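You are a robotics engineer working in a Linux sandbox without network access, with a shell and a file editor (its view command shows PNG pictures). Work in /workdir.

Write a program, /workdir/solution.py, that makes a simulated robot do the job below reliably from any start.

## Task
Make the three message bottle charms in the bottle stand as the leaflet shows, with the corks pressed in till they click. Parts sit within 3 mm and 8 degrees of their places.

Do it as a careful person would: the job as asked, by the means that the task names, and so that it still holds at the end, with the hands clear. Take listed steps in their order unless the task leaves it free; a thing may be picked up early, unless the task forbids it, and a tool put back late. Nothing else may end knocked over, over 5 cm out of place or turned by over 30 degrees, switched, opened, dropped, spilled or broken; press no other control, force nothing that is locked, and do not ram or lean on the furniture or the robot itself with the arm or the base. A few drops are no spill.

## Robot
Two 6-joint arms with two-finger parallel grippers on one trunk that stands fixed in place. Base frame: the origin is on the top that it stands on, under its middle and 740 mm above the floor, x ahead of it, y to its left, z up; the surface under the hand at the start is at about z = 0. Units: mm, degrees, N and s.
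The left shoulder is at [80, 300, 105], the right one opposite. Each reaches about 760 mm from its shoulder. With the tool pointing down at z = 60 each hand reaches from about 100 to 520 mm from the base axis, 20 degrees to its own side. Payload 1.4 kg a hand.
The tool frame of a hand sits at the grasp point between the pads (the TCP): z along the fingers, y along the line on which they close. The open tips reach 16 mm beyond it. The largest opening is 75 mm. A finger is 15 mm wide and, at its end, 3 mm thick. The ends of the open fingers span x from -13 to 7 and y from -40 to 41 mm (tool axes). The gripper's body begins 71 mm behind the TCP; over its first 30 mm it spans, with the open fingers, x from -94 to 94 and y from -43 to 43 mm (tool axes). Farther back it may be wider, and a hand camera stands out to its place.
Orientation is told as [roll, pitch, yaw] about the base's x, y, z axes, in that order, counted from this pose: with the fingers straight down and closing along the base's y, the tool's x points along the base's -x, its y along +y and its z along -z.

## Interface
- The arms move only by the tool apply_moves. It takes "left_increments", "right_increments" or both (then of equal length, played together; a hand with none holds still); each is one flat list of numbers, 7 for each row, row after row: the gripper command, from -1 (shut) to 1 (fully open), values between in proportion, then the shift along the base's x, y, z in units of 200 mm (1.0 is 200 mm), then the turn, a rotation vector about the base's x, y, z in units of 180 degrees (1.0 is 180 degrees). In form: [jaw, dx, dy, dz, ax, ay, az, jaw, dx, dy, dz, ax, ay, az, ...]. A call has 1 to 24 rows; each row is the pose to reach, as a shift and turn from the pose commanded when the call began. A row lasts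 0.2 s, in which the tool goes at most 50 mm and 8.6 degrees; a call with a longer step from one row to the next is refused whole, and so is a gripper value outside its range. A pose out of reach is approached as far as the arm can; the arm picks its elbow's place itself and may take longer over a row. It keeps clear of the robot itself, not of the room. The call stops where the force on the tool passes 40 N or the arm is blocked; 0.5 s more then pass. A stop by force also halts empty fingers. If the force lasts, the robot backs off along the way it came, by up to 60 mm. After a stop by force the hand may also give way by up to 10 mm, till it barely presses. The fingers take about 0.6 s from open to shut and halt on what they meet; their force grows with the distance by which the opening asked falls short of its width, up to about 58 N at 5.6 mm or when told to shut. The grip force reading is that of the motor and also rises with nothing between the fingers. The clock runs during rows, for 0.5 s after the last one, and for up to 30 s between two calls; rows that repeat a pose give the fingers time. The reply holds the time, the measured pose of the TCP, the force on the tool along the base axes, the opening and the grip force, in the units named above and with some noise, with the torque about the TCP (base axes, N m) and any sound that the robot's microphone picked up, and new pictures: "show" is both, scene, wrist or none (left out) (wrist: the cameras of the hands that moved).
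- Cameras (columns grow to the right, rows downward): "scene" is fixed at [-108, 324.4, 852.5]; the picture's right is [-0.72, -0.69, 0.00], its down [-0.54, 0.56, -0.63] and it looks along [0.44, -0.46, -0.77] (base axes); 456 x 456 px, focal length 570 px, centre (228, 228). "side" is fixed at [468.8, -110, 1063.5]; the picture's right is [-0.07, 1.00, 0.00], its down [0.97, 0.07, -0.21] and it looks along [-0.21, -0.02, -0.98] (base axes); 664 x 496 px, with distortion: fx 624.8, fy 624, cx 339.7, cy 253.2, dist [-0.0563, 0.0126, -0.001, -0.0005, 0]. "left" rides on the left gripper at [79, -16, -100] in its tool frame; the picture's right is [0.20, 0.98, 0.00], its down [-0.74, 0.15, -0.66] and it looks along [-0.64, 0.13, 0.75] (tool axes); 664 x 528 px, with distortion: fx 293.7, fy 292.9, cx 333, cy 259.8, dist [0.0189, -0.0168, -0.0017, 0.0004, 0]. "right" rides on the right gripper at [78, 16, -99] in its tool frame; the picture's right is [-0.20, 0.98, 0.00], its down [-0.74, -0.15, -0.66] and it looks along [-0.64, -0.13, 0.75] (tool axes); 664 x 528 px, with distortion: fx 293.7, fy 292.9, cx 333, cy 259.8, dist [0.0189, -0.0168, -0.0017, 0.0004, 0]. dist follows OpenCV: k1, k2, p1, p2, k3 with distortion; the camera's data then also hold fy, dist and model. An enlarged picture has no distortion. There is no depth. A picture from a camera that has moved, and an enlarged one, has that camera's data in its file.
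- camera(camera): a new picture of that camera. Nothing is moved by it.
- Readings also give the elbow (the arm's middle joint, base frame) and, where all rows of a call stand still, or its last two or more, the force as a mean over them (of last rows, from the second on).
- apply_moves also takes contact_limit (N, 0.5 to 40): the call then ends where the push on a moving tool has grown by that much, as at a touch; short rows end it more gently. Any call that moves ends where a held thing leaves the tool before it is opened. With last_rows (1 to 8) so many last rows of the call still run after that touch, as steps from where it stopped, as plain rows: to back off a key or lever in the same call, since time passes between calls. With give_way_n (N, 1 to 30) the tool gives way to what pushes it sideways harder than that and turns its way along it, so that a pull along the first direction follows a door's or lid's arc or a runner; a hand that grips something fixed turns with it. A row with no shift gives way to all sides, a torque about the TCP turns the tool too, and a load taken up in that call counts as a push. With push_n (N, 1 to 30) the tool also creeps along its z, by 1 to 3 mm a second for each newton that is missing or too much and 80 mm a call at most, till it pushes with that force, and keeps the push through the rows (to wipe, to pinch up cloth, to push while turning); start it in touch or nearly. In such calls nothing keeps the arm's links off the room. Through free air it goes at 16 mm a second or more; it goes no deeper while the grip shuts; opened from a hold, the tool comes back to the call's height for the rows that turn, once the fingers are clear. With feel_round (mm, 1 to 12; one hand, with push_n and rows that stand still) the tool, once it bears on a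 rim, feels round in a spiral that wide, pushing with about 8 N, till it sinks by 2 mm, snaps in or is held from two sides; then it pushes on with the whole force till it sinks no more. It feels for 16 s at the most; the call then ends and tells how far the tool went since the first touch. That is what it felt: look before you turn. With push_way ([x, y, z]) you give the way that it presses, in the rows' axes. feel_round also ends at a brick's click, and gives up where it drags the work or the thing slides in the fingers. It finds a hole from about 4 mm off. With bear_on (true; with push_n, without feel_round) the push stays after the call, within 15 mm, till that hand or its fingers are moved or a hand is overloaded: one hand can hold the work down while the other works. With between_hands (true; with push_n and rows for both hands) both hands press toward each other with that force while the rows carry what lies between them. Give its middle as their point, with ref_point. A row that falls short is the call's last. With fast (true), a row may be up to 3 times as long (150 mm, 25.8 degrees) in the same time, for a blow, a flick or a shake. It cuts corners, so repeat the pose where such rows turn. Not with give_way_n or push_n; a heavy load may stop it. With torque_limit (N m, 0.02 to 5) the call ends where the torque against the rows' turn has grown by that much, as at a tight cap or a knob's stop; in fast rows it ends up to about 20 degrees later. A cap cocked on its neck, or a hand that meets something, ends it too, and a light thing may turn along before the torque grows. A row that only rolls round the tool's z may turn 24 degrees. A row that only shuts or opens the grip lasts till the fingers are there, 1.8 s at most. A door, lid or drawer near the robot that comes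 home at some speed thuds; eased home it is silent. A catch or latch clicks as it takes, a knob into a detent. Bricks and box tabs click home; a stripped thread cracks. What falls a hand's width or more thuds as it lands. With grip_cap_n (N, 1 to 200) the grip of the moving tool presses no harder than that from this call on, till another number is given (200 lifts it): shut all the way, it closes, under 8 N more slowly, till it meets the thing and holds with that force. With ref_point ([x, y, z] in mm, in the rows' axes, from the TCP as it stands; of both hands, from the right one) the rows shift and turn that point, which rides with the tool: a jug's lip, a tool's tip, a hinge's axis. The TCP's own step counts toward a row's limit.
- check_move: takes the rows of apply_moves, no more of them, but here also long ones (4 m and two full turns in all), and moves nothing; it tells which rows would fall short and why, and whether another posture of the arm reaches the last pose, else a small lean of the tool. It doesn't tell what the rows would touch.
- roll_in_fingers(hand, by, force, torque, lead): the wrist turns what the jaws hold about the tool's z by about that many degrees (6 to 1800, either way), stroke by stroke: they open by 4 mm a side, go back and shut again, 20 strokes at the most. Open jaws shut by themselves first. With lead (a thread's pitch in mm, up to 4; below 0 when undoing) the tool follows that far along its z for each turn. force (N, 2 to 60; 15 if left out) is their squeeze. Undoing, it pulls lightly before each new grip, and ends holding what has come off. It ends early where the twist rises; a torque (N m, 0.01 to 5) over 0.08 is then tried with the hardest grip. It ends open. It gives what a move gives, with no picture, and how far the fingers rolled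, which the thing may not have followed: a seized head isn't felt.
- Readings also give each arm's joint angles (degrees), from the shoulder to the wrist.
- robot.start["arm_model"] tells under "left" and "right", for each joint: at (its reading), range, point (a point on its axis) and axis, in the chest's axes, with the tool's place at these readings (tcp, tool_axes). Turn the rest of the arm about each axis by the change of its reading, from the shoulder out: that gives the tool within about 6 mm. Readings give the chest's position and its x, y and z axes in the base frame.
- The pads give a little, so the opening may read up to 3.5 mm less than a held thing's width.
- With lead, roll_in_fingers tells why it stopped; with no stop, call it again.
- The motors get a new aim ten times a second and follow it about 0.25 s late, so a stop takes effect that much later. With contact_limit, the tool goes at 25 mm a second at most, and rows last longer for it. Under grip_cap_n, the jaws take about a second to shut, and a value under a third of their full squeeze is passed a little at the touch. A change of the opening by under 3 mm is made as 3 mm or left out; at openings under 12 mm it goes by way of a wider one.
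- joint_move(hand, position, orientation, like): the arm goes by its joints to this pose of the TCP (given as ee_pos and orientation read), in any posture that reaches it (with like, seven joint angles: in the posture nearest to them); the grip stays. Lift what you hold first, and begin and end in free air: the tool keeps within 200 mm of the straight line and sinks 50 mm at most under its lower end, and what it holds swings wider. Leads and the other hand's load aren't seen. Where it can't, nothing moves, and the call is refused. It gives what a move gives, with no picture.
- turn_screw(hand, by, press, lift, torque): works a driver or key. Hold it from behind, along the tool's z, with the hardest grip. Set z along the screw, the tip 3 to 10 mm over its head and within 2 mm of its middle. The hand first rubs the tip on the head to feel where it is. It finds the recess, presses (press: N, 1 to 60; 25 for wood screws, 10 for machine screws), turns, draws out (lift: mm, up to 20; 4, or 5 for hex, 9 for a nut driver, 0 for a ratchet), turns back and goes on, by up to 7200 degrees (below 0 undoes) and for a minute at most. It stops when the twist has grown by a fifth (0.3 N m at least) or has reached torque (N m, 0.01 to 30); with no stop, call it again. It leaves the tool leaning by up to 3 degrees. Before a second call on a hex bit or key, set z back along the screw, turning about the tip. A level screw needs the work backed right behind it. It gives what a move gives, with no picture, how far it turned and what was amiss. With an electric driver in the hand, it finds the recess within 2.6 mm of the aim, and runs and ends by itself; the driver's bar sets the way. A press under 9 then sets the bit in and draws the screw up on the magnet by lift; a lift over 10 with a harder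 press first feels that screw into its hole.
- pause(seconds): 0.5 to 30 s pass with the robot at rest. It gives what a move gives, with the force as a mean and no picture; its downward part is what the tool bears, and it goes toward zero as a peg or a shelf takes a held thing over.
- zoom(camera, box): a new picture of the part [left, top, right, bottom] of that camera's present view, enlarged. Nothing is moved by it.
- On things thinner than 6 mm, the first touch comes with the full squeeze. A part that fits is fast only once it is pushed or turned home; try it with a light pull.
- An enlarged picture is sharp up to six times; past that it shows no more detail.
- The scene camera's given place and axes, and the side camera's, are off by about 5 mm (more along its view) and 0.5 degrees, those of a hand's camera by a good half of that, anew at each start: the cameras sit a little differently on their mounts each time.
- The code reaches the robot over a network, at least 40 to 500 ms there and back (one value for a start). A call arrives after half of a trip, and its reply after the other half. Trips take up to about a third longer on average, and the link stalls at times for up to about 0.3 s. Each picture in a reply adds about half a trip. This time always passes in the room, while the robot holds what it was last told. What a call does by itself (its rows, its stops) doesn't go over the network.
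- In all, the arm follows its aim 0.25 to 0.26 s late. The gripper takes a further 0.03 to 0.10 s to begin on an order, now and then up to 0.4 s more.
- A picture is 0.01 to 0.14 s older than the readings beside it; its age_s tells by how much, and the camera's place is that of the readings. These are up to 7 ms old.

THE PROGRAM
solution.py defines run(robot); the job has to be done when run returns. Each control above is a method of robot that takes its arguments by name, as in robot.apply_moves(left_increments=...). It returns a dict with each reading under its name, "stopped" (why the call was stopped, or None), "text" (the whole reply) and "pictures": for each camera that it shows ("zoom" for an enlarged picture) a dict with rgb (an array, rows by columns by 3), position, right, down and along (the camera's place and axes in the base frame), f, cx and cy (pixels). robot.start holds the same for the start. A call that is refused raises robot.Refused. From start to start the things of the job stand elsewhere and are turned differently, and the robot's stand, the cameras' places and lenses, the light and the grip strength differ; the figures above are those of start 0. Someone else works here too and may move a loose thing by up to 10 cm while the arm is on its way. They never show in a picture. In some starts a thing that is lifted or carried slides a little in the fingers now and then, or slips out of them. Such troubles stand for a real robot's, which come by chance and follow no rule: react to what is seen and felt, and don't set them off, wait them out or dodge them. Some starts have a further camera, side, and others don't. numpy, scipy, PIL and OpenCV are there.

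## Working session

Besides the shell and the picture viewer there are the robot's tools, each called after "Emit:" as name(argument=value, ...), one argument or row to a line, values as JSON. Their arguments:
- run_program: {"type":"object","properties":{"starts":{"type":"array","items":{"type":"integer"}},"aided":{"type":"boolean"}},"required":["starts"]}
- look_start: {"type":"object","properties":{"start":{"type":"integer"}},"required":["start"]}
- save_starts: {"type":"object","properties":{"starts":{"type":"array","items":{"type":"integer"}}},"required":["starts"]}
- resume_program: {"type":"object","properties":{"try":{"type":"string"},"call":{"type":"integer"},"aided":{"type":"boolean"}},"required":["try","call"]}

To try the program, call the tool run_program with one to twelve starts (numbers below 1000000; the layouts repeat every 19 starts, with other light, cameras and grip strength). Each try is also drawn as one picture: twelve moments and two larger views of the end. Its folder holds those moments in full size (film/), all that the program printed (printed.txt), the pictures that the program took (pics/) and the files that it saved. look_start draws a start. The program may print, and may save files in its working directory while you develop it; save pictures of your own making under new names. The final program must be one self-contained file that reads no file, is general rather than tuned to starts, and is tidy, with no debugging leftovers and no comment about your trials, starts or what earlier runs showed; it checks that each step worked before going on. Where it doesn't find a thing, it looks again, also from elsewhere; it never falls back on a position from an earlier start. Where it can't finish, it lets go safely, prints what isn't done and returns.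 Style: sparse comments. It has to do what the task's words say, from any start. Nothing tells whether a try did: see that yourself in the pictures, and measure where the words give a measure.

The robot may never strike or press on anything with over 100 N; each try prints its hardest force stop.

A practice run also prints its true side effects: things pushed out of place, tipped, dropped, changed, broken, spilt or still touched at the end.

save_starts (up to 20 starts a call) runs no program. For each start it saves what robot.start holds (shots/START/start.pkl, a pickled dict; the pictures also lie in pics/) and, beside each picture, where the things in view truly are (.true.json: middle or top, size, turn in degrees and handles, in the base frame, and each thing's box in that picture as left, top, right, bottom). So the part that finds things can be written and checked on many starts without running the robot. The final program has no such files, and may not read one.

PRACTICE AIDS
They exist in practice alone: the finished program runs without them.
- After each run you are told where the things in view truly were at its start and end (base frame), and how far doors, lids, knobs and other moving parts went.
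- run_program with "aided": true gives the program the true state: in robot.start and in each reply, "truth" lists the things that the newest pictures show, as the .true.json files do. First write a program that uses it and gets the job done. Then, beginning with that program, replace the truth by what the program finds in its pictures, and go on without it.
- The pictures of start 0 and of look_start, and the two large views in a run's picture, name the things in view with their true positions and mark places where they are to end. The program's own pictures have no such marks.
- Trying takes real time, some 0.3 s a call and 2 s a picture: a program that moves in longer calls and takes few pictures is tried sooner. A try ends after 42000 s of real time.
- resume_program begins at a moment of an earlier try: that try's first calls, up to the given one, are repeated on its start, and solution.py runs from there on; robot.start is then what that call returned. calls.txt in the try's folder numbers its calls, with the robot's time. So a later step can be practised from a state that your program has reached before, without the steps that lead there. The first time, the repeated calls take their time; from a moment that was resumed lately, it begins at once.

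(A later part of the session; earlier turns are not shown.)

```bash
cd /workdir; cat src/d_parts.py
```

```text
# ---------------------------------------------------------------- parts

# Colours as (log red/green, log green/blue), with the felt taken as neutral.
CHROMA = {"pink": (0.46, -0.11), "yellow": (0.18, 0.95), "teal": (-0.8, 0.01), "blue": (-0.37, -0.5),
          "green": (-0.52, 0.58), "red": (1.08, 0.12), "purple": (0.4, -0.6)}
PEARLS, SCROLLS = ("pink", "yellow", "teal"), ("blue", "green", "red")
WOOD = np.array([0.175, 0.32])

# Convex solids of revolution as (z, radius) pairs; z points to the end that belongs on top.
TUBE, BORE, COLLAR = ((-29, 8.3), (-27.5, 9.75), (24, 9.75)), ((-26, 7.5), (24, 7.5)), ((24, 10), (29, 10))
HEAD, SHANK = ((-6, 9.75), (5, 9.75), (6, 8.8)), ((-14, 6.2), (-12, 7.25), (-6, 7.25))
EYELET, EYELET_Z, EYELET_RADIUS = ((6, 1.5), (8, 3.6), (11, 3.6), (13.2, 1.5)), 9.5, 3.0
ROLL, BAND = ((-15, 5.5), (-14.5, 6), (14.5, 6), (15, 5.5)), ((-7, 6.15), (7, 6.15))
BALL = tuple((6.5 * math.sin(a), 6.5 * math.cos(a)) for a in np.linspace(-1.5, 1.5, 17))
SOLIDS = {"bottle": [TUBE, COLLAR], "cork": [HEAD, SHANK, EYELET], "scroll": [ROLL], "pearl": [BALL]}

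# Edges to look for: (sort, solid or circle, solids that hide it, spacing, weights of own colour, of light, of any contrast).
EDGES = {
    "bottle": [("outline", BORE, [COLLAR], 3.0, (1.2, 0, 0.15)), ("outline", TUBE, [COLLAR], 4.0, (0.4, 0, 0.8)),
               ("outline", COLLAR, [BORE], 1.5, (0, 0, 1.0)), ("band", (24, 10, -1), [], 1.5, (-0.5, 0, 0.8)),
               ("face", (29, 10.05, 1), [], 1.5, (0, 2.0, 0.3)), ("face", (29, 8.5, 1), [], 1.5, (0, -2.0, 0.3))],
    "cork": [("outline", HEAD, [SHANK], 1.2, (1.2, 0, 0.25)), ("outline", SHANK, [HEAD], 1.2, (1.2, 0, 0.25))],
    "scroll": [("sides", BAND, [], 1.0, (1.5, 0, 0)), ("band", (-7, 6.15, -1), [], 1.0, (1.5, 0, 0)),
               ("band", (7, 6.15, 1), [], 1.0, (1.5, 0, 0)), ("outline", ROLL, [BAND], 1.5, (0, 0, 0.8))],
    "pearl": [("outline", BALL, [], 1.0, (1.2, 0, 0.2))],
}


def shades(rgb):
    """Light, colour along the line from felt to wood, and colour across it."""
    r, g, b = np.moveaxis(np.log(np.maximum(rgb, 0) + 4), -1, 0)
    return np.stack([b, g - b, r - g - (g - b) * WOOD[0] / WOOD[1]], axis=-1).astype(np.float32)


def ramp(x, zero, one):
    return np.clip((x - zero) / (one - zero), 0, 1)


def likeness(shade, name):
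    """How much each pixel has of a material's or a colour's look, from 0 to 1."""
    along, across = shade[..., 1], shade[..., 2]
    if name == "cork":
        return ramp(across + 0.12 * np.minimum(along, 0.45), 0.055, 0.11) * ramp(along, 0.1, 0.35) * ramp(across, 0.25, 0.17)
    if name == "bottle":
        return ramp(across, 0.02, -0.07) * ramp(across, -0.2, -0.13) + ramp(across, 0.45, 0.25) * ramp(across, 0.1, 0.17)
    if name == "brass":
        return ramp(across, -0.02, -0.12) * ramp(along, 0.35, 0.55)
    seen = np.stack([across + along * WOOD[0] / WOOD[1], along], axis=-1)
    want = np.array(CHROMA[name])
    share = seen @ want / (want @ want)
    astray = norm(seen - share[..., None] * want) / norm(want)
    return (ramp(share, *((0.42, 0.75) if name == "yellow" else (0.2, 0.65))) * ramp(astray, 0.45, 0.25)
            * ramp(share, 2.0, 1.6) * (ramp(across, -0.08, -0.18) if name == "yellow" else 1))


class Patch(View):
    """The part of a view round a point, looked at squarely and at a set number of pixels per mm."""

    def __init__(self, view, point, half, scale):
        away = norm(point - view.eye)
        n = int(half * scale)
        R = Rotation.align_vectors([point - view.eye], [view.T[:3, 2]])[0].as_matrix() @ view.T[:3, :3]
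        self.T, self.scale, self.f = pose(R, view.eye), scale, away * scale
        self.c, self.size = np.array([n, n], float), np.array([2 * n + 1] * 2)
        self.grain = away / view.f
        H = np.array([[view.f, 0, view.c[0]], [0, view.f, view.c[1]], [0, 0, 1]]) @ view.T[:3, :3].T @ R
        H = H @ np.array([[1, 0, -n], [0, 1, -n], [0, 0, self.f]])
        shrink = 0.4 / (self.grain * scale)
        rgb = cv2.GaussianBlur(view.rgb, (0, 0), shrink) if shrink > 0.6 else view.rgb
        flags = dict(dsize=tuple(self.size.tolist()), flags=cv2.INTER_LINEAR | cv2.WARP_INVERSE_MAP)
        self.rgb = cv2.warpPerspective(rgb, H, borderMode=cv2.BORDER_REPLICATE, **flags)
        self.free = cv2.warpPerspective(view.free, H, **flags)
        self.gains = view.gains

    def shade(self, blur):
        rgb = cv2.GaussianBlur(self.rgb, (0, 0), blur * self.scale)
        shade = shades(rgb * self.gains)
        shade[..., 2] *= ramp(rgb.max(-1), 253, 243)
        return shade

    def layers(self, name, blur):
        shade = self.shade(blur)
        return np.dstack([shade, shade[..., 2] / -0.05 if name == "bottle" else likeness(shade, name)]).astype(np.float32)


@functools.lru_cache(None)
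def rings(solid, step=7.5):
    return np.vstack([bearing(np.arange(0, 360, step)) * r + EZ * z for z, r in solid])


def silhouette(view, T, solid):
    """The corners of a solid's outline, in its own frame and in the picture."""
    own = rings(solid)
    uv = view.pixels(move(T, own))
    order = cv2.convexHull(uv.astype(np.float32), returnPoints=False)[:, 0]
    return own[order], uv[order]


def region(patch, T, solids, grow=0.0):
    """Mask of some solids, grown by some mm."""
    mask = np.zeros(patch.size[::-1], np.uint8)
    for solid in solids:
        cv2.fillConvexPoly(mask, np.round(silhouette(patch, T, solid)[1] * 16).astype(np.int32), 1, cv2.LINE_8, 4)
    n = 2 * int(abs(grow) * patch.scale + 0.5) + 1
    return (cv2.dilate if grow > 0 else cv2.erode)(mask, cv2.getStructuringElement(cv2.MORPH_ELLIPSE, (n, n))) > 0


def edge_points(patch, T, sort, shape, spacing):
    """Points on one edge in the part's frame and in the picture, with their outward normals there."""
    if sort in ("outline", "sides"):
        own, uv = (np.vstack([a, a[:1]]) for a in silhouette(patch, T, shape))
        run = np.r_[0, np.cumsum(norm(np.diff(uv, axis=0)))]
        at = np.linspace(0, run[-1], int(run[-1] / patch.scale / spacing), endpoint=False) + 0.01
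        k = np.searchsorted(run, at) - 1
        if sort == "sides":
            at, k = (a[own[k, 2] != own[k + 1, 2]] for a in (at, k))
        t = ((at - run[k]) / (run[k + 1] - run[k]))[:, None]
        n = unit(uv[k + 1] - uv[k])[:, ::-1] * (1, -1)
        return own[k] * (1 - t) + own[k + 1] * t, uv[k] * (1 - t) + uv[k + 1] * t, n
    z, r, up = shape
    out = bearing(np.arange(0, 360, math.degrees(spacing / r)))
    sight = unit(move(inv(T), patch.eye) - out * r - EZ * z)
    out = out[(sight * out).sum(1) > 0.15 if sort == "band" else sight[:, 2] * up > 0.25]
    own, away = out * r + EZ * z, out if sort == "face" else EZ * up
    return (own, *image_normals(patch, move(T, own), np.cross(EZ, out) @ T[:3, :3].T, away @ T[:3, :3].T))


def part_edges(patch, T, kind, shaded=False):
    """All edges of a kind of part: own points, pixels, normals and weights."""
    rows = []
    for sort, shape, covers, spacing, weights in EDGES[kind]:
        own, uv, n = edge_points(patch, T, sort, shape, spacing)
        if shaded and weights[1]:
            weights = (0, 0, 1.0)
        keep = np.ones(len(uv), bool)
        for cover in covers:
            corners = silhouette(patch, T, cover)[1]
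            sides = unit(np.roll(corners, -1, axis=0) - corners)[:, ::-1] * (1, -1)
            keep &= (uv @ sides.T - (corners * sides).sum(1)).max(1) > 0.3 * patch.scale
        rows.append(np.hstack([own, uv, n, np.broadcast_to(weights, own.shape)])[keep])
    return np.split(np.vstack(rows), [3, 5, 7], axis=1)


def edge_strength(layers, uv, n, weights, width):
    """How well the picture steps as expected at uv, which may have a further axis of places to try."""
    step = sample(layers, uv - n[:, None] * width) - sample(layers, uv + n[:, None] * width)
    contrast = np.sqrt((step[..., 0] / 0.3) ** 2 + (step[..., 1] / 0.13) ** 2 + (step[..., 2] / 0.12) ** 2)
    own, light, any_ = weights.T[..., None]
    return own * np.tanh(step[..., 3] / 1.5) * 1.6 + light * step[..., 0] + any_ * 1.5 * np.tanh(contrast / 1.5)


def along_axis(axis, like=np.eye(3)):
    """The frame like a given one whose z is the axis."""
    return Rotation.align_vectors([axis], [like[:, 2]])[0].as_matrix() @ like


def spread(mm, degrees):
    return np.diag(np.square(np.r_[np.broadcast_to(mm, 3), np.broadcast_to(degrees, 3)]).astype(float))


def shifted(T, six):
    return pose(rot(six[3:]) @ T[:3, :3], T[:3, 3] + six[:3])


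class Part:
    """A loose part with its pose T, and that pose's covariance P."""

    def __init__(self, kind, colour, T, P=None):
        self.kind, self.colour, self.T = kind, colour, T
        self.P = spread(2, 5) if P is None else P
        self.score, self.home, self.view, self.shaded = 0.0, None, None, False

    def __str__(self):
        return f"{self.colour} {self.kind}" if self.colour else self.kind

    @property
    def place(self):
        return self.T[:3, 3]

    @property
    def axis(self):
        return self.T[:3, 2]

    @property
    def radius(self):
        return max(r for _, r in SOLIDS[self.kind][0])

    @property
    def reach(self):
        return max(math.hypot(*pair) for solid in SOLIDS[self.kind] for pair in solid)

    @property
    def look(self):
        return self.colour or self.kind

    def points(self):
        """Points on the surface, in the part's own frame."""
        return np.vstack([rings(solid[::len(solid) // 5 + 1], 30) for solid in SOLIDS[self.kind]] + [rings(((0, self.radius),), 30)])

    def depth(self, axis):
        """How far the part reaches below its middle with its axis so."""
        return max(r * norm(axis[:2]) - z * axis[2] for solid in SOLIDS[self.kind] for z, r in solid)

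    def distance(self, pts):
        own = move(inv(self.T), pts)
        if self.kind == "pearl":
            return norm(own) - self.radius
        d = np.array([[norm(own[..., :2]) - max(r for _, r in solid), np.maximum(solid[0][0] - own[..., 2], own[..., 2] - solid[-1][0])]
                      for solid in SOLIDS[self.kind]])
        return (np.hypot(*np.maximum(d, 0).swapaxes(0, 1)) + np.minimum(d.max(1), 0)).min(0)

    def slide(self, view, poses, reach):
        """Slides the part's edges over a view, for each of some poses; gives the best scores and places."""
        middle = np.mean([T[:3, 3] for T in poses], axis=0)
        patch = Patch(view, middle, self.reach + reach + max(norm(T[:3, 3] - middle) for T in poses) + 8, 2.5)
        layers, scores, places = patch.layers(self.look, 0.6), [], []
        offsets = grid(*[np.arange(-int(reach), int(reach) + 0.5)] * 2)
        offsets = offsets[norm(offsets) <= reach + 0.5]
        for T in poses:
            _, uv, n, weights = part_edges(patch, T, self.kind, self.shaded)
            keep = slice(None, None, len(uv) // 80 + 1)
            tried = uv[keep, None] + offsets * patch.scale
            seen = patch.sees(tried)
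            score = (np.tanh(edge_strength(layers, tried, n[keep], weights[keep], patch.scale)) * seen).sum(0)
            score = score / (0.7 * seen.sum(0) + 0.3 * len(seen) + 1e-6)
            scores.append(score.max())
            places.append(T[:3, 3] + patch.T[:3, :2] @ offsets[score.argmax()] * norm(T[:3, 3] - view.eye) / norm(middle - view.eye))
        return np.array(scores), np.array(places)

    def fit(self, view, prior, P, start=None):
        """Fits the edges closely; gives the share that matched, the pose and its covariance."""
        start = prior if start is None else start
        patch = Patch(view, start[:3, 3], self.reach + 9, 7.0)
        x = np.r_[start[:3, 3] - prior[:3, 3], rotvec(start[:3, :3] @ prior[:3, :3].T), 0.0]
        information = np.linalg.inv(np.block([[P, np.zeros((6, 1))], [np.zeros((1, 6)), 0.06 ** 2]]))
        finest, share, H = max(0.28, 1.3 * patch.grain), 0.0, information
        for reach, width in ((1.8, max(0.6, finest)), (1.0, max(0.45, finest)), (0.6, finest)):
            layers = patch.layers(self.look, 0.55 * width)
            steps = np.linspace(-1, 1, 15) * (reach + width / 2)
            for _ in range(3):
                T = shifted(prior, x[:6])
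                own, uv, n, weights = part_edges(patch, T, self.kind, self.shaded)
                line = uv[:, None] + n[:, None] * steps[:, None] * patch.scale
                seen = patch.sees(line).all(1)
                if seen.sum() < 12:
                    return 0.0, prior, P
                strength = sum(edge_strength(layers, line + d * n[:, None, ::-1] * (1, -1), n, weights, width * patch.scale)
                               for d in (-2.5, 0, 2.5)) / 3
                r, height = peak(strength * (1 - 0.3 * (steps / steps[-1]) ** 2), steps)
                r, trust = r - x[6], ramp(height, 0.15, 0.6) * seen
                J = slope(lambda d: (patch.pixels(move(shifted(T, d), own)) * n).sum(1) / patch.scale, np.zeros(6))[1]
                J = np.column_stack([J, np.ones(len(J))])
                w = trust / (1 + (r / (0.3 * reach)) ** 2) / (0.2 + patch.grain) ** 2
                H = J.T @ (J * w[:, None]) + information
                x = x + np.linalg.solve(H, J.T @ (w * r) - information @ x)
                if not norm(prior[:3, 3] + x[:3] - start[:3, 3]) < 30:
                    return 0.0, prior, P
                share = (trust * (np.abs(r) < 0.2 + 0.6 * patch.grain)).sum() / (0.8 * seen.sum() + 0.2 * len(seen))
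        return share, shifted(prior, x[:6]), np.linalg.inv(H)[:6, :6]

    def colouring(self, view, T):
        """How much of the part's face has its colour, and how mottled it is."""
        patch = Patch(view, T[:3, 3], self.reach + 4, 3.0)
        near_end = ((7, 6), (15, 6)) if (view.eye - T[:3, 3]) @ T[:3, 2] > 0 else ((-15, 6), (-7, 6))
        shown, hiding = {"bottle": ([BORE], [COLLAR]), "cork": ([HEAD, SHANK], []),
                         "scroll": ([BAND], [near_end]), "pearl": ([BALL], [])}[self.kind]
        inside = region(patch, T, shown, -1.5 if self.kind == "cork" else -0.8) & ~region(patch, T, hiding, 0.5) & (patch.free > 0)
        if inside.sum() < 40:
            return 0.0, 0.0
        mottle = np.abs(patch.shade(0.4)[..., 0] - patch.shade(1.2)[..., 0])
        return likeness(patch.shade(0.5), self.look)[inside].mean(), np.median(mottle[inside])

    def marks(self, view, T):
        """From -1 to 1: whether a cork's eyelet or a bottle's collar shows where it should."""
        patch = Patch(view, T[:3, 3], self.reach + 5, 4.0)
        eye = move(inv(T), view.eye)
        if self.kind == "bottle":
            side, shade = 10 * bearing(heading(eye) + np.arange(-60, 61, 8.0)), patch.shade(0.3)
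            uv = [patch.pixels(move(T, np.vstack([side + EZ * (z + d) for d in (-1.3, 0, 1.3)]))) for z in (26.5, 20)]
            if min(patch.sees(a).mean() for a in uv) < 0.3:
                return 0.0
            if unit(eye)[2] > 0.8:
                return 1.0
            collar, glass = (np.median(sample(shade, a)[patch.sees(a)], axis=0) for a in uv)
            return ramp(collar[0] - glass[0], -0.1, 0.25) + ramp(abs(collar[1] - 0.13), 0.15, 0.06) - 1
        if self.kind != "cork":
            return 0.0
        brass = patch.layers("brass", 0.2)[..., 3] * patch.free
        due = region(patch, T, [EYELET], 0.7) & (patch.free > 0)
        if eye[2] < 0:
            due &= ~region(patch, T, [HEAD], -0.7)
        found, astray, area = (a.sum() / patch.scale ** 2 for a in (brass[due], brass[~due], due))
        return (min(found, 6) - min(astray, 6) - np.clip(0.25 * (area - 22) - found, 0, 6)) / 6

    def axes(self, across=None):
        """Directions that the axis may have, within a plane if its normal is given."""
        if self.kind == "pearl":
            return EZ[None]
        level, step = (4, 7) if self.kind == "bottle" else (10, 25)
        rows = [EZ[None], -EZ[None], bearing(np.arange(0, 360, level))]
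        for rise in np.radians(np.arange(step, 80, step)):
            ring = bearing(np.linspace(0, 360, int(360 / step * math.cos(rise)), endpoint=False)) * math.cos(rise)
            rows += [ring + EZ * math.sin(rise), ring - EZ * math.sin(rise)]
        axes = np.vstack(rows)
        keep = axes[:, 2] >= (0 if self.kind == "scroll" else -1)
        if across is not None:
            keep[2:] &= np.abs(axes[2:] @ unit(across)) < 0.14
        return axes[keep]

    def locate(self, views, poses, reach, P):
        """The best of some poses, fitted in the last view and then in those before; gives (quality, pose, covariance)."""
        scores, places = self.slide(views[-1], poses, reach)
        tilts = np.array([abs(T[2, 2]) for T in poses])
        tried, best = [], (-9.0, 0.0, poses[0], P)
        for k in np.argsort(0.03 * ((tilts > 0.01) & (tilts < 0.99)) - scores):
            if len(tried) < 5 and all(angle(poses[k][:3, 2], other) > 22 for other in tried) and scores[k] > 0.5 * scores.max():
                tried.append(poses[k][:3, 2])
                T, after, total, quality = pose(poses[k][:3, :3], places[k]), P, 0.0, None
                for view in views[::-1]:
                    start = T if quality is None else pose(T[:3, :3], self.slide(view, [T], 6)[1][0])
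                    share, *fitted = self.fit(view, T, after + spread(0.4, 0.5), start)
                    score = (share + self.slide(view, [fitted[0]], 1)[0][0]) / 2 + 0.1 * self.marks(view, fitted[0])
                    if quality is None or score > 0.35:
                        T, after = fitted
                    quality, total = score if quality is None else quality, total + max(score, 0.3)
                total -= 0.04 * (0.1 < abs(T[2, 2]) < 0.99)
                if total > best[0]:
                    best = (total, quality, T, after)
        return best[1:]

    def plausible(self, view, T, quality):
        colour, mottle = self.colouring(view, T)
        if self.kind == "bottle":
            return quality > 0.6 or (quality > 0.38 and colour > 0.45)
        if self.kind == "cork":
            return quality > 0.45 and colour > 0.45 and mottle > 0.022
        return quality > 0.45 and colour > 0.55

    def eyelet(self, view):
        """A cork's pose with x in the plane of its eyelet, and how clearly that shows."""
        patch = Patch(view, move(self.T, EZ * EYELET_Z), 7, 10.0)
        brass = patch.layers("brass", 0.12)[..., 3]
        around, yaws, scores = np.radians(np.arange(0, 360, 10))[:, None], np.arange(0, 180, 1.5), []
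        for yaw in yaws:
            loop = move(self.T, EZ * EYELET_Z + EYELET_RADIUS * (np.cos(around) * bearing(yaw) + np.sin(around) * EZ))
            drawn = np.zeros(patch.size, np.float32)
            cv2.polylines(drawn, [np.round(patch.pixels(loop) * 16).astype(np.int32)], True, 1.0, 13, cv2.LINE_8, 4)
            scores.append(2 * cv2.matchTemplate(brass, drawn[15:-15, 15:-15], cv2.TM_CCORR).max() / (drawn.sum() + brass.sum()))
        scores = np.array(scores)
        weight = np.maximum(scores - (0.85 * scores.max() + 0.15 * scores.min()), 0)
        return self.T @ pose(turn(EZ, heading(weight @ bearing(2 * yaws)) / 2)), scores.max()


# ---------------------------------------------------------------- spotting parts

def summits(image, least, apart):
    """Row and column of the local maxima, highest first."""
    top = np.argwhere((image >= cv2.dilate(image, np.ones((apart, apart)))) & (image > least))
    kept = []
    for at in top[np.argsort(-image[tuple(top.T)])][:200]:
        if all(norm(at - other) > apart * 0.7 for other in kept):
            kept.append(at)
    return kept[:12]


def cloth_mask(view):
    """Where the floral fabric is in a wide picture."""
    pink = (likeness(shades(view.rgb * view.gains), "pink") > 0.5).astype(np.uint8) * view.free
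    count, labels, stats, centres = cv2.connectedComponentsWithStats(pink)
    per_pixel = (view.eye[2] / view.f) ** 2
    mask = np.isin(labels, [k for k in range(1, count) if stats[k, 4] * per_pixel > 700]).astype(np.uint8)
    return cv2.morphologyEx(mask, cv2.MORPH_CLOSE, cv2.getStructuringElement(cv2.MORPH_ELLIPSE, (13, 13)))


class Cloth:
    """The space that the fabric may fill: what no picture has shown to be free of it."""
    LOW, STEP, SIZE = np.array([100.0, -750.0, 3.0]), 6.0, (100, 210, 13)

    def __init__(self):
        self.cells = self.LOW + self.STEP * grid(*map(np.arange, self.SIZE))
        self.pro, self.con, self.field = np.zeros(len(self.cells)), np.zeros(len(self.cells)), None

    def carve(self, view):
        uv = view.pixels(self.cells)
        k = np.flatnonzero(view.sees(uv) & (unit(self.cells - view.eye)[:, 2] < -0.45))
        j, i = np.round(uv[k]).astype(int).T
        inside = cv2.dilate(cloth_mask(view), np.ones((3, 3)))[i, j]
        self.pro[k] += inside
        self.con[k] += 1 - inside
        self.field = None

    def distance(self, pts):
        if self.field is None:
            filled = np.cumprod((self.pro > 4 * self.con).reshape(self.SIZE), axis=2) > 0
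            self.field = np.full(self.SIZE, 99.0)
            if filled.any():
                self.field = self.STEP * (ndimage.distance_transform_edt(~filled) - ndimage.distance_transform_edt(filled))
                self.field -= np.sign(self.field) * self.STEP / 2
        at = (pts - self.LOW) / self.STEP
        above = np.maximum(at[:, 2] - self.SIZE[2] + 1, 0) * self.STEP
        return ndimage.map_coordinates(self.field, at.T, order=1, mode="nearest") + above


def bars(glass, cloth):
    """For each pixel of a picture from above, how well a lying bottle fits there, and its direction."""
    span, size = np.arange(-36, 37.0, 2), glass.shape[::-1]
    around, yaws, scores = np.dstack([*np.meshgrid(span, span), np.zeros((37, 37))]), np.arange(0, 180, 7.5), []
    glass, maybe = (cv2.resize(image.astype(np.float32), None, fx=0.5, fy=0.5, interpolation=cv2.INTER_AREA)
                    for image in (glass, glass + 0.25 * cloth))
    for yaw in yaws:
        x, y, _ = np.abs(np.moveaxis(around @ turn(EZ, yaw), -1, 0))
        bar, beside = (x < 25) & (y < 7), (x < 36) & (y < 15) & ((x > 28) | (y > 10))
        scores.append(cv2.filter2D(maybe, -1, np.float32(bar / bar.sum())) - cv2.filter2D(glass, -1, np.float32(beside / beside.sum())))
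    return cv2.resize(np.max(scores, axis=0), size), cv2.resize(yaws[np.argmax(scores, axis=0)], size, interpolation=cv2.INTER_NEAREST)


def spot(view, looks, middle, half):
    """Places round a point of a wide picture that may show a part: (strength, look, point, direction of its length)."""
    low = np.maximum(middle[:2] - half, (90, -860))
    high = np.maximum(np.minimum(middle[:2] + half, (720, 420)), low + 80)
    rgb, valid, pts = view.from_above(low, high, 1.0, 15.0)
    valid &= (norm(pts - view.eye) < 540) & (unit(pts - view.eye)[..., 2] < -0.52)
    shade = shades(rgb * view.gains)
    shade[..., 2] *= ramp(rgb.max(-1), 253, 243)
    cloth = sample(cv2.dilate(cloth_mask(view), np.ones((5, 5))), view.pixels(pts)) > 0
    found = []
    for look in looks:
        own = (likeness(shade, look) * (valid & ~cloth)).astype(np.float32)
        if look == "bottle":
            best, yaws = bars(own, cloth)
            found += [(best[i, j], look, pts[i, j], bearing(yaws[i, j])) for i, j in summits(best * valid, 0.3, 17)]
        else:
            blob = cv2.GaussianBlur(own, (0, 0), 3.5) - 0.5 * cv2.GaussianBlur(own, (0, 0), 12)
            found += [(blob[i, j], look, pts[i, j], None) for i, j in summits(blob, 0.45 if look == "cork" else 0.22, 17)]
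    if "bottle" in looks:
        rgb, valid, pts = view.from_above(low, high, 1.0, 62.0)
        light = np.log(rgb[..., 2] + 4)

        def at(offset):
            return cv2.warpAffine(light, np.c_[np.eye(2), -offset[:2]], light.shape[::-1], borderMode=cv2.BORDER_REPLICATE)

        ring = sum(np.clip(at(9.3 * d) - np.maximum(at(6.3 * d), at(12.3 * d)), -0.1, 0.2) for d in bearing(np.arange(0, 360, 22.5))) / 3.2
        ring *= valid & (norm(pts - view.eye) < 500) & (unit(pts - view.eye)[..., 2] < -0.6)
        found += [(ring[i, j] + 0.2, "bottle", pts[i, j], EZ) for i, j in summits(ring, 0.35, 17)]
    return sorted(found, key=lambda item: -item[0])
```

```bash
cd /workdir; cat src/e_arm.py src/f_cell.py
```

```text
# ---------------------------------------------------------------- arms

def slab(*sections):
    """Corners of a solid given by sections (z, x from, x to, y from, y to)."""
    return np.array([(x, y, z) for z, x0, x1, y0, y1 in sections for x in (x0, x1) for y in (y0, y1)], float)


def skin(corners, step):
    """Points along the edges and across the faces of a solid of two sections."""
    a, b, c = (np.linspace(0, 1, int(norm(corners[k] - corners[0]) / step) + 2) for k in (4, 2, 1))
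    t = grid(a, b, c)
    t = t[((t == 0) | (t == 1)).any(1)]
    weights = np.prod([np.where(grid([0, 1], [0, 1], [0, 1])[:, k], t[:, k:k + 1], 1 - t[:, k:k + 1]) for k in range(3)], axis=0)
    return weights @ corners


# A finger's sections, with y counted outward from its pad.
FINGER = [(16, -6, 6.5, 0, 3), (6, -15.5, 7, 0, 5), (-10, -30.5, 7, 0, 8.5), (-34, -54, 7.5, 0, 19), (-52, -95, 8, 0, 27), (-68, -96, 8, 0, 27)]
BODY = [slab((-64, -94, 8, -43, 43), (-86, -94, 8, -43, 43)), slab((-86, -90, -14, -28, 28), (-175, -72, -14, -28, 28))]
FULL_OPENING = 75.0


def fingers(opening):
    solids = [slab(a, b) + (0, opening / 2, 0) for a, b in zip(FINGER, FINGER[1:])]
    return solids + [solid * (1, -1, 1) for solid in solids]


@functools.lru_cache(None)
def hand_points(opening, fine):
    if not fine:
        return np.unique(np.vstack(fingers(opening) + BODY), axis=0)
    return np.unique(np.vstack([skin(solid, 5 if solid[:, 2].min() >= -20 else 14) for solid in fingers(opening)]
                               + [skin(solid, 20) for solid in BODY]).round(1), axis=0)


# Balls on the wrist and the forearm, as (link, centre with all joints at zero, radius).
ARM_BALLS = ([(3, (339, 0, z), 42) for z in (470, 500)] + [(3, (300, 0, 440), 42), (2, (265, 0, 429), 48)]
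             + [(2, (x, 0, 429), 38) for x in (80, 140, 200)] + [(2, (20, 0, 369), 60)])
UPPER_BALLS = [(1, (20, 0, z), 42) for z in (170, 235, 300)] + [(0, (10, 0, z), 52) for z in (40, 100)]


class Arm:
    """One arm: its commands, its readings, and the true poses behind them."""

    def __init__(self, robot, hand, estimate):
        self.robot, self.hand, self.estimate = robot, hand, estimate
        self.side = 1 if hand == "left" else -1
        self.base = shift((60, 300 * self.side, 0))
        self.reply, self.jaw, self.lash, self.travelled = robot.start, 1.0, 0.0, 0.0
        self.command = read_pose(robot.start, hand)
        self.q = ik(inv(self.base) @ self.command)
        self.mount = inv(self.command) @ View(robot.start["pictures"][hand]).told
        block = self.mount[:3, 3] + (4, 0, -10)
        ball = 20 * unit(grid(*[(-1, 0, 1)] * 3))
        self.camera_points = np.vstack([block + ball, np.linspace(block, (-10, block[1], -125), 6)])
        self.gains, self.tints = np.ones(3, np.float32), []
        self.held, self.grasp, self.lead = None, np.eye(4), np.zeros(3)

    @property
    def errors(self):
        return self.estimate[self.hand]

    @property
    def opening(self):
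        return self.reply[self.hand + "_gripper_width"]

    @property
    def force(self):
        return np.array(self.reply.get(self.hand + "_mean force", self.reply[self.hand + "_ft_force"]))

    def foot(self, errors):
        return self.base @ nudge(errors[ERROR["foot"]])

    def true_pose(self, q, errors=None, torque=None):
        errors = self.errors if errors is None else errors
        q = q + joint_error(errors, loads(q) if torque is None else torque, self.lash)
        return self.foot(errors) @ fk(q) @ nudge(errors[ERROR["drift"]])

    def joints_for(self, T):
        """The readings at which the tool truly stands at T."""
        errors = self.errors
        q = ik(inv(self.foot(errors)) @ T @ inv(nudge(errors[ERROR["drift"]])))
        return q - joint_error(errors, loads(q - errors[ERROR["offset"]]), self.lash)

    @property
    def tool(self):
        return self.true_pose(self.q)

    @property
    def lens(self):
        """The camera's pose in the tool's frame."""
        return nudge(self.errors[ERROR["mount"]]) @ self.mount

    def shape(self, q, opening, fine=True):
        """Points and radii that cover the hand and the forearm, for many sets of joint angles."""
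        own = np.vstack([hand_points(round(opening), fine), self.camera_points])
        frames = [self.foot(self.errors) @ T for T in links(q + joint_error(self.errors, loads(q), 0.0))]
        pts = [move(frames[5] @ TOOL, own)] + [move(frames[k], [centre]) for k, centre, _ in ARM_BALLS]
        spare = np.clip((10 - own[:, 2]) * 0.035, 0, 3)
        return np.concatenate(pts, axis=1), np.r_[spare, [ball[2] for ball in ARM_BALLS]]

    def balls(self, which):
        frames = links(self.q)
        return [(move(self.base @ frames[k], centre), radius) for k, centre, radius in which]

    def note(self, reply):
        self.reply = reply
        self.arrive(ik(inv(self.base) @ read_pose(reply, self.hand)))

    def arrive(self, q):
        if np.isfinite(q).all():
            self.lash = float(np.clip(self.lash + (q[0] - self.q[0]) / 0.08, -1, 1))
            self.travelled += np.abs(q - self.q).max()
            self.q = q

    def follow(self, path, jaws=None, **options):
        """Plays rows of joint angles; gives the reason if the robot stopped them."""
        poses = self.base @ fk(np.array(path))
        jaws = [self.jaw] * len(poses) if jaws is None else jaws
        for k in range(0, len(poses), 24):
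            rows = [[jaw, *(T[:3, 3] - self.command[:3, 3]) / 200, *rotvec(T[:3, :3] @ self.command[:3, :3].T) / 180]
                    for jaw, T in zip(jaws[k:k + 24], poses[k:k + 24])]
            reply = self.robot.apply_moves(**{self.hand + "_increments": np.ravel(rows).tolist()}, **options)
            self.command, self.jaw = poses[k + len(rows) - 1], jaws[k + len(rows) - 1]
            if not reply["stopped"]:
                for q in path[k:k + len(rows)]:
                    if abs(q[0] - self.q[0]) > 0.5:
                        self.arrive(q)
            self.note(reply)
            if reply["stopped"]:
                self.command = read_pose(reply, self.hand)
                return reply["stopped"]
        return None

    @property
    def aim(self):
        """The joint angles that are commanded."""
        return ik(inv(self.base) @ self.command)

    def straight(self, T, step):
        """Joint angles along a straight line to a true pose."""
        A = self.true_pose(self.aim)
        far, turned = gap(A, T)
        n = int(max(far / step, turned / min(7.0, step / 2))) + 1
        return self.joints_for(np.array([blend(A, T, (k + 1) / n) for k in range(n)]))

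    def line(self, T, step=15.0, **options):
        """A straight move to a true pose; gives the reason if it was stopped."""
        path = self.straight(shift(self.lead) @ T, step)
        if slack(path).min() < -1:
            raise Trouble("a straight move is out of reach")
        return self.follow([*path, path[-1]], **options)

    def approach(self, *poses, step=10.0):
        """Goes through poses in free air, and learns on the way how far the tool trails its command."""
        for T in poses:
            stopped = self.line(T, step)
            if stopped:
                raise Trouble(f"the {self.hand} arm was stopped: {stopped}")
            point = EZ * 12 if self.held is None else self.grasp[:3, 3]
            self.lead = np.clip(self.lead + 0.65 * (move(T, point) - move(self.tool, point)), -3, 3)

    def rise(self, T):
        self.lead = np.zeros(3)
        self.approach(T)
        self.lead = np.zeros(3)

    def swing(self, stops):
        """Goes through sets of joint angles, in rows as long as are allowed."""
        path, q, self.lead = [], self.aim, np.zeros(3)
        for goal in stops:
            n = 1
            while True:
                steps = np.linspace(q, goal, n + 1)
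                poses = fk(steps)
                if all(far < 38 and turned < 7.8 for far, turned in map(gap, poses, poses[1:])):
                    break
                n += 1
            path += list(steps[1:])
            q = goal
        stopped = self.follow(path + [q])
        if stopped:
            raise Trouble(f"the {self.hand} arm was stopped: {stopped}")
        far, turned = gap(self.command, read_pose(self.reply, self.hand))
        if far > 3 or turned > 1.5:
            self.command = read_pose(self.reply, self.hand)

    def set_opening(self, mm, rows=2, **options):
        jaw = float(np.clip(2 * mm / FULL_OPENING - 1, -1, 1))
        self.follow([self.aim] * rows, [jaw] * rows, **options)

    def balance(self, view):
        """Sets the camera's colours so that the boards' felt is neutral."""
        for name in set(view.matched) - {"stand"}:
            own = grid(np.arange(-100, 101, 10), [-110, -90, 0, 10, 110], [FELT_Z])
            uv = view.pixels(move(self.estimate.place(name), own))
            felt = sample(view.rgb, uv)[view.sees(uv)] + 1
            self.tints += list(felt[:, 1:2] / felt)
        if self.tints:
            view.gains = self.gains = np.median(self.tints, axis=0).astype(np.float32)

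    def mask(self, view):
        T = view.T @ inv(self.lens)
        for solid in fingers(self.opening) + BODY:
            view.hide(move(T, solid), 1.0)

    def picture(self):
        """A wide picture, and the camera's pose as a function of this arm's errors."""
        view = View(self.robot.camera(camera=self.hand)["pictures"][self.hand])
        q = ik(inv(self.base) @ view.told @ inv(self.mount))
        torque = loads(q)
        self.estimate.age(self.hand, self.travelled)
        self.travelled = 0.0

        def camera(errors):
            return self.true_pose(q, errors, torque) @ nudge(errors[ERROR["mount"]]) @ self.mount

        view.T = camera(self.errors)
        self.mask(view)
        return view, camera

    def enlarge(self, wide, pts, most=6.0):
        """An enlarged picture round some points of a wide one."""
        uv = wide.pixels(pts)
        half = np.clip(((uv.max(0) - uv.min(0)) / wide.size).max(), 1 / most, 1) * (wide.size - 1) / 2
        middle = np.clip((uv.max(0) + uv.min(0)) / 2, half, wide.size - 1 - half)
        box = np.round(np.r_[middle - half, middle + half]).astype(int).tolist()
        view = View(self.robot.zoom(camera=self.hand, box=box)["pictures"]["zoom"])
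        view.T, view.gains = wide.T @ inv(wide.told) @ view.told, self.gains
        self.mask(view)
        return view


# ---------------------------------------------------------------- finding ways

RINGS = grid([-75, -25, 25, 75], [-50], [FELT_Z + 7])
PARKED = np.array([0, -25, -5, 75, 0, 0.0])


def outside(d):
    """Distance from a box, given the distances from its pairs of faces."""
    return norm(np.maximum(d, 0)) + np.minimum(d.max(-1), 0)


def box_distance(own, y, a, b, top):
    return outside(np.stack([np.abs(own[..., 0]) - a, np.abs(own[..., 1] - y) - b, own[..., 2] - top], axis=-1))


class Cell:
    """Both arms and what stands round them."""

    def __init__(self, robot):
        self.robot, self.estimate = robot, Estimate()
        self.arms = {hand: Arm(robot, hand, self.estimate) for hand in ("right", "left")}
        self.leaflet, self.parts, self.cloth = None, [], Cloth()
        self.random = np.random.default_rng(0)

    def other(self, arm):
        return self.arms["left" if arm.hand == "right" else "right"]

    def ground(self, pts):
        """Height of the table, board or rack under some points."""
        z = np.zeros(np.shape(pts)[:-1])
        for name, place in self.estimate.places().items():
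            x, y, _ = np.moveaxis(move(inv(place), pts), -1, 0)
            for middle, a, b, top in fixture_boxes(name) + [(0, *FELT, FELT_Z)] * (name != "stand"):
                z = np.maximum(z, top * ((np.abs(x) < a) & (np.abs(y - middle) < b)))
        return z

    def behind_leaflet(self, pts):
        x, y, z = np.moveaxis(move(inv(self.leaflet), pts), -1, 0)
        return -outside(np.stack([np.abs(x) - 214, 0.45 * z - 0.89 * y - 1, z - 270], axis=-1))

    def distance(self, pts, skip=(), cloth=12.0):
        """Distance from points to the nearest thing on the table; the fabric may be entered by some mm."""
        shape, pts = pts.shape[:-1], pts.reshape(-1, 3)
        d = np.minimum(pts[:, 2], norm(pts[:, :2] - (10, 0)) - 65)
        if self.leaflet is None:
            return np.minimum(np.minimum(d, pts[:, 2] - 80), 0.9 * (400 - pts[:, 0]) + 0.45 * pts[:, 2]).reshape(shape)
        d = np.minimum(d, -self.behind_leaflet(pts))
        low = pts[:, 2] < 115
        near, e = pts[low], d[low]
        e = np.minimum(e, self.cloth.distance(near) + cloth)
        for name, place in self.estimate.places().items():
            own = move(inv(place), near)
            close = (own[:, 2] < 65) & (np.abs(own[:, :2]).max(1) < 175)
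            gaps = [box_distance(own[close], *box) for box in fixture_boxes(name)]
            if name == "scroll board":
                gaps += [norm(own[close] - ring) - 10 for ring in RINGS]
            e[close] = np.minimum(e[close], np.min(gaps, axis=0))
        for part in self.parts:
            if part not in skip:
                close = np.flatnonzero(np.abs(near[:, 1] - part.place[1]) < part.reach + 45)
                close = close[np.abs(near[close] - part.place).max(1) < part.reach + 45]
                if len(close):
                    e[close] = np.minimum(e[close], part.distance(near[close]))
        d[low] = e
        return d.reshape(shape)

    def room_for(self, arm, q, opening, skip=(), fine=True, **options):
        """Free room round the arm at each set of joint angles; far below zero where they are out of range."""
        q = np.asarray(q).reshape(-1, 6)
        room = np.full(len(q), -99.0)
        balls = self.other(arm).balls(ARM_BALLS + UPPER_BALLS + [(5, (440, 0, 410), 115)]) + arm.balls(UPPER_BALLS[3:])
        for chunk in np.array_split(np.flatnonzero(slack(q) > 0), len(q) // 200 + 1):
            if len(chunk):
                pts, radii = arm.shape(q[chunk], opening, fine)
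                d = (self.distance(pts, skip, **options) - radii).min(1)
                pts, radii = arm.shape(q[chunk], opening, False)
                for centre, radius in balls:
                    d = np.minimum(d, (norm(pts - centre) - radii).min(1) - radius - 5)
                room[chunk] = np.minimum(d, self.room_from_itself(arm, q[chunk]))
        return room

    @staticmethod
    def room_from_itself(arm, q):
        frames = links(q)
        hand = move(frames[5] @ TOOL, np.vstack([arm.camera_points[:27], BODY[0], [(0, 0, 16)]]))
        own = [(k, centre, radius) for k, centre, radius in ARM_BALLS + UPPER_BALLS if k in (1, 2)]
        return np.min([norm(hand - move(frames[k], [centre])).min(1) - radius - 6 for k, centre, radius in own], axis=0)

    def way(self, arm, goal):
        """Sets of joint angles to go through, clear of everything."""
        start, skip = arm.aim, [arm.held]

        def room(q):
            free = self.room_for(arm, q, arm.opening, skip)
            if arm.held is not None:
                free = np.minimum(free, self.distance(move(arm.true_pose(q) @ arm.grasp, arm.held.points()), skip).min(1))
            return free

        ends = room(np.array([start, goal]))

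        def clear(stops):
            q = np.vstack([np.linspace(a, b, int(np.abs(a - b).max() / 2.0) + 2) for a, b in zip([start] + stops, stops)])
            tips = arm.true_pose(q)[:, :3, 3]
            need = [min(end, 15) - 0.5 + 0.12 * np.maximum(np.abs(q - q[k]).max(1) * 2, norm(tips - tips[k]))
                    for end, k in zip(ends, (0, -1))]
            lowest = np.minimum(*[min(tips[k, 2], 95) - 8 + 0.6 * norm(tips - tips[k]) for k in (0, -1)])
            return (tips[:, 2] > np.minimum(lowest, 100)).all() and (room(q) >= np.minimum(np.minimum(*need), 22)).all()

        def raised(q, by):
            T = arm.true_pose(q)
            for inward in (0, 0.5, 1.0):
                back = unit((arm.base[:3, 3] - T[:3, 3]) * (1, 1, 0)) * by * inward
                up = np.clip(arm.joints_for(shift(EZ * by + back) @ T), LOW + 1, HIGH - 1)
                if np.isfinite(up).all():
                    return up
            return q

        tries = [[goal]] + [[raised(start, a), raised(goal, b), goal] for a, b in ((30, 30), (70, 70), (0, 110), (110, 0), (120, 120))]
        for k in range(60):
            if k < len(tries):
                stops = tries[k]
            else:
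                middle = np.clip((start + goal) / 2 + self.random.normal((0, -15, -10, 0, 0, 0), 18), LOW + 1, HIGH - 1)
                stops = [raised(start, self.random.uniform(10, 90)), middle, raised(goal, self.random.uniform(10, 90)), goal]
            if clear(stops):
                return stops
        return None

    def travel(self, arm, goal):
        stops = self.way(arm, goal) if slack(goal) > 0 else None
        if stops is None:
            raise Trouble(f"no free way for the {arm.hand} arm")
        arm.swing(stops)

    def park(self, arm):
        if np.abs(arm.q - PARKED).max() > 3:
            self.travel(arm, PARKED)

    def look(self, arm):
        """A wide picture whose pose is fitted to the fixtures."""
        view, camera = arm.picture()
        if arm.held is not None:
            view.hide(move(arm.tool @ arm.grasp, arm.held.points()), 3.0)
        view.matched, lost = self.estimate.update(view, arm.hand, camera)
        for name in RACKS:
            if name in lost or (name not in self.estimate.known and (name != "stand" or view.matched)):
                if self.estimate.find(view, arm.hand, camera, name):
                    view.matched.append(name)
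        arm.balance(view)
        return view

    def viewpoints(self, arm, target, distance, slant=0.0, unlike=(), across=None):
        """Joint angles from which the hand's camera has a point in plain view, best first."""
        rays = np.array([-turn(EZ, b) @ turn(EY, a) @ EZ for a in range(0, 61, 10) for b in range(0, 360, 30 if a else 360)])
        rolls = turn(EZ, np.arange(0, 360, 15.0))
        sight = unit(arm.lens[:3, :3] @ (0, -0.42, 1))
        frames, costs = [], []
        for ray in rays:
            R = along_axis(ray) @ rolls @ along_axis(sight).T
            frames.append(pose(R, np.asarray(target) - ray * distance - R @ arm.lens[:3, 3]))
            cost = abs(angle(ray, -EZ) - slant) + (0 if across is None else max(40 - angle(ray, across), 0))
            if self.leaflet is not None:
                line = target - ray * np.arange(16, distance, 5.0)[:, None]
                own = [part for part in self.parts if part.distance(np.asarray(target)) < 3]
                cost += 4 * np.clip(9 - self.distance(line, own, cloth=6.0).min(), 0, 15)
            costs.append(cost)
        q = arm.joints_for(np.concatenate(frames))
        cost = np.repeat(costs, len(rolls)) + 0.08 * np.abs(q - arm.q).max(1)
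        for seen in unlike:
            cost += 0.5 * np.maximum(70 - np.abs(q - seen).max(1), 0)
        q, cost = q[slack(q) > 2], cost[slack(q) > 2]
        q = q[np.argsort(cost)[:300]]
        return q[self.room_for(arm, q, arm.opening, fine=False) > 25]

    def look_at(self, arm, target, distance, **options):
        self.park(self.other(arm))
        for q in self.viewpoints(arm, target, distance, **options)[:4]:
            stops = self.way(arm, q)
            if stops is not None:
                arm.swing(stops)
                return self.look(arm)
        return None

    def map_room(self):
        """Finds the boards, the stand and the leaflet, and calibrates both arms on them."""
        views = []
        tours = {"right": [(320, -480), (300, -250), (360, -20), (340, -400), (300, -200), (330, -600)],
                 "left": [(340, 40), (380, 120), (320, -40), (360, 20)]}
        for hand, targets in tours.items():
            arm, used = self.arms[hand], []
            for k, target in enumerate(targets * 2):
                if k >= len(targets) and len(self.estimate.known) == len(RACKS):
                    break
                view = self.look_at(arm, np.array([*target, 0.0]), 370 if k < 3 else 300, slant=10 * (k % 3), unlike=used)
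                used.append(arm.q)
                if view is not None and view.matched:
                    views.append(view)
        missing = set(RACKS) - self.estimate.known
        if missing:
            raise Trouble("not found: " + ", ".join(missing))
        self.leaflet = find_leaflet(views, self.estimate.places())
        for view in views:
            self.cloth.carve(view)
```

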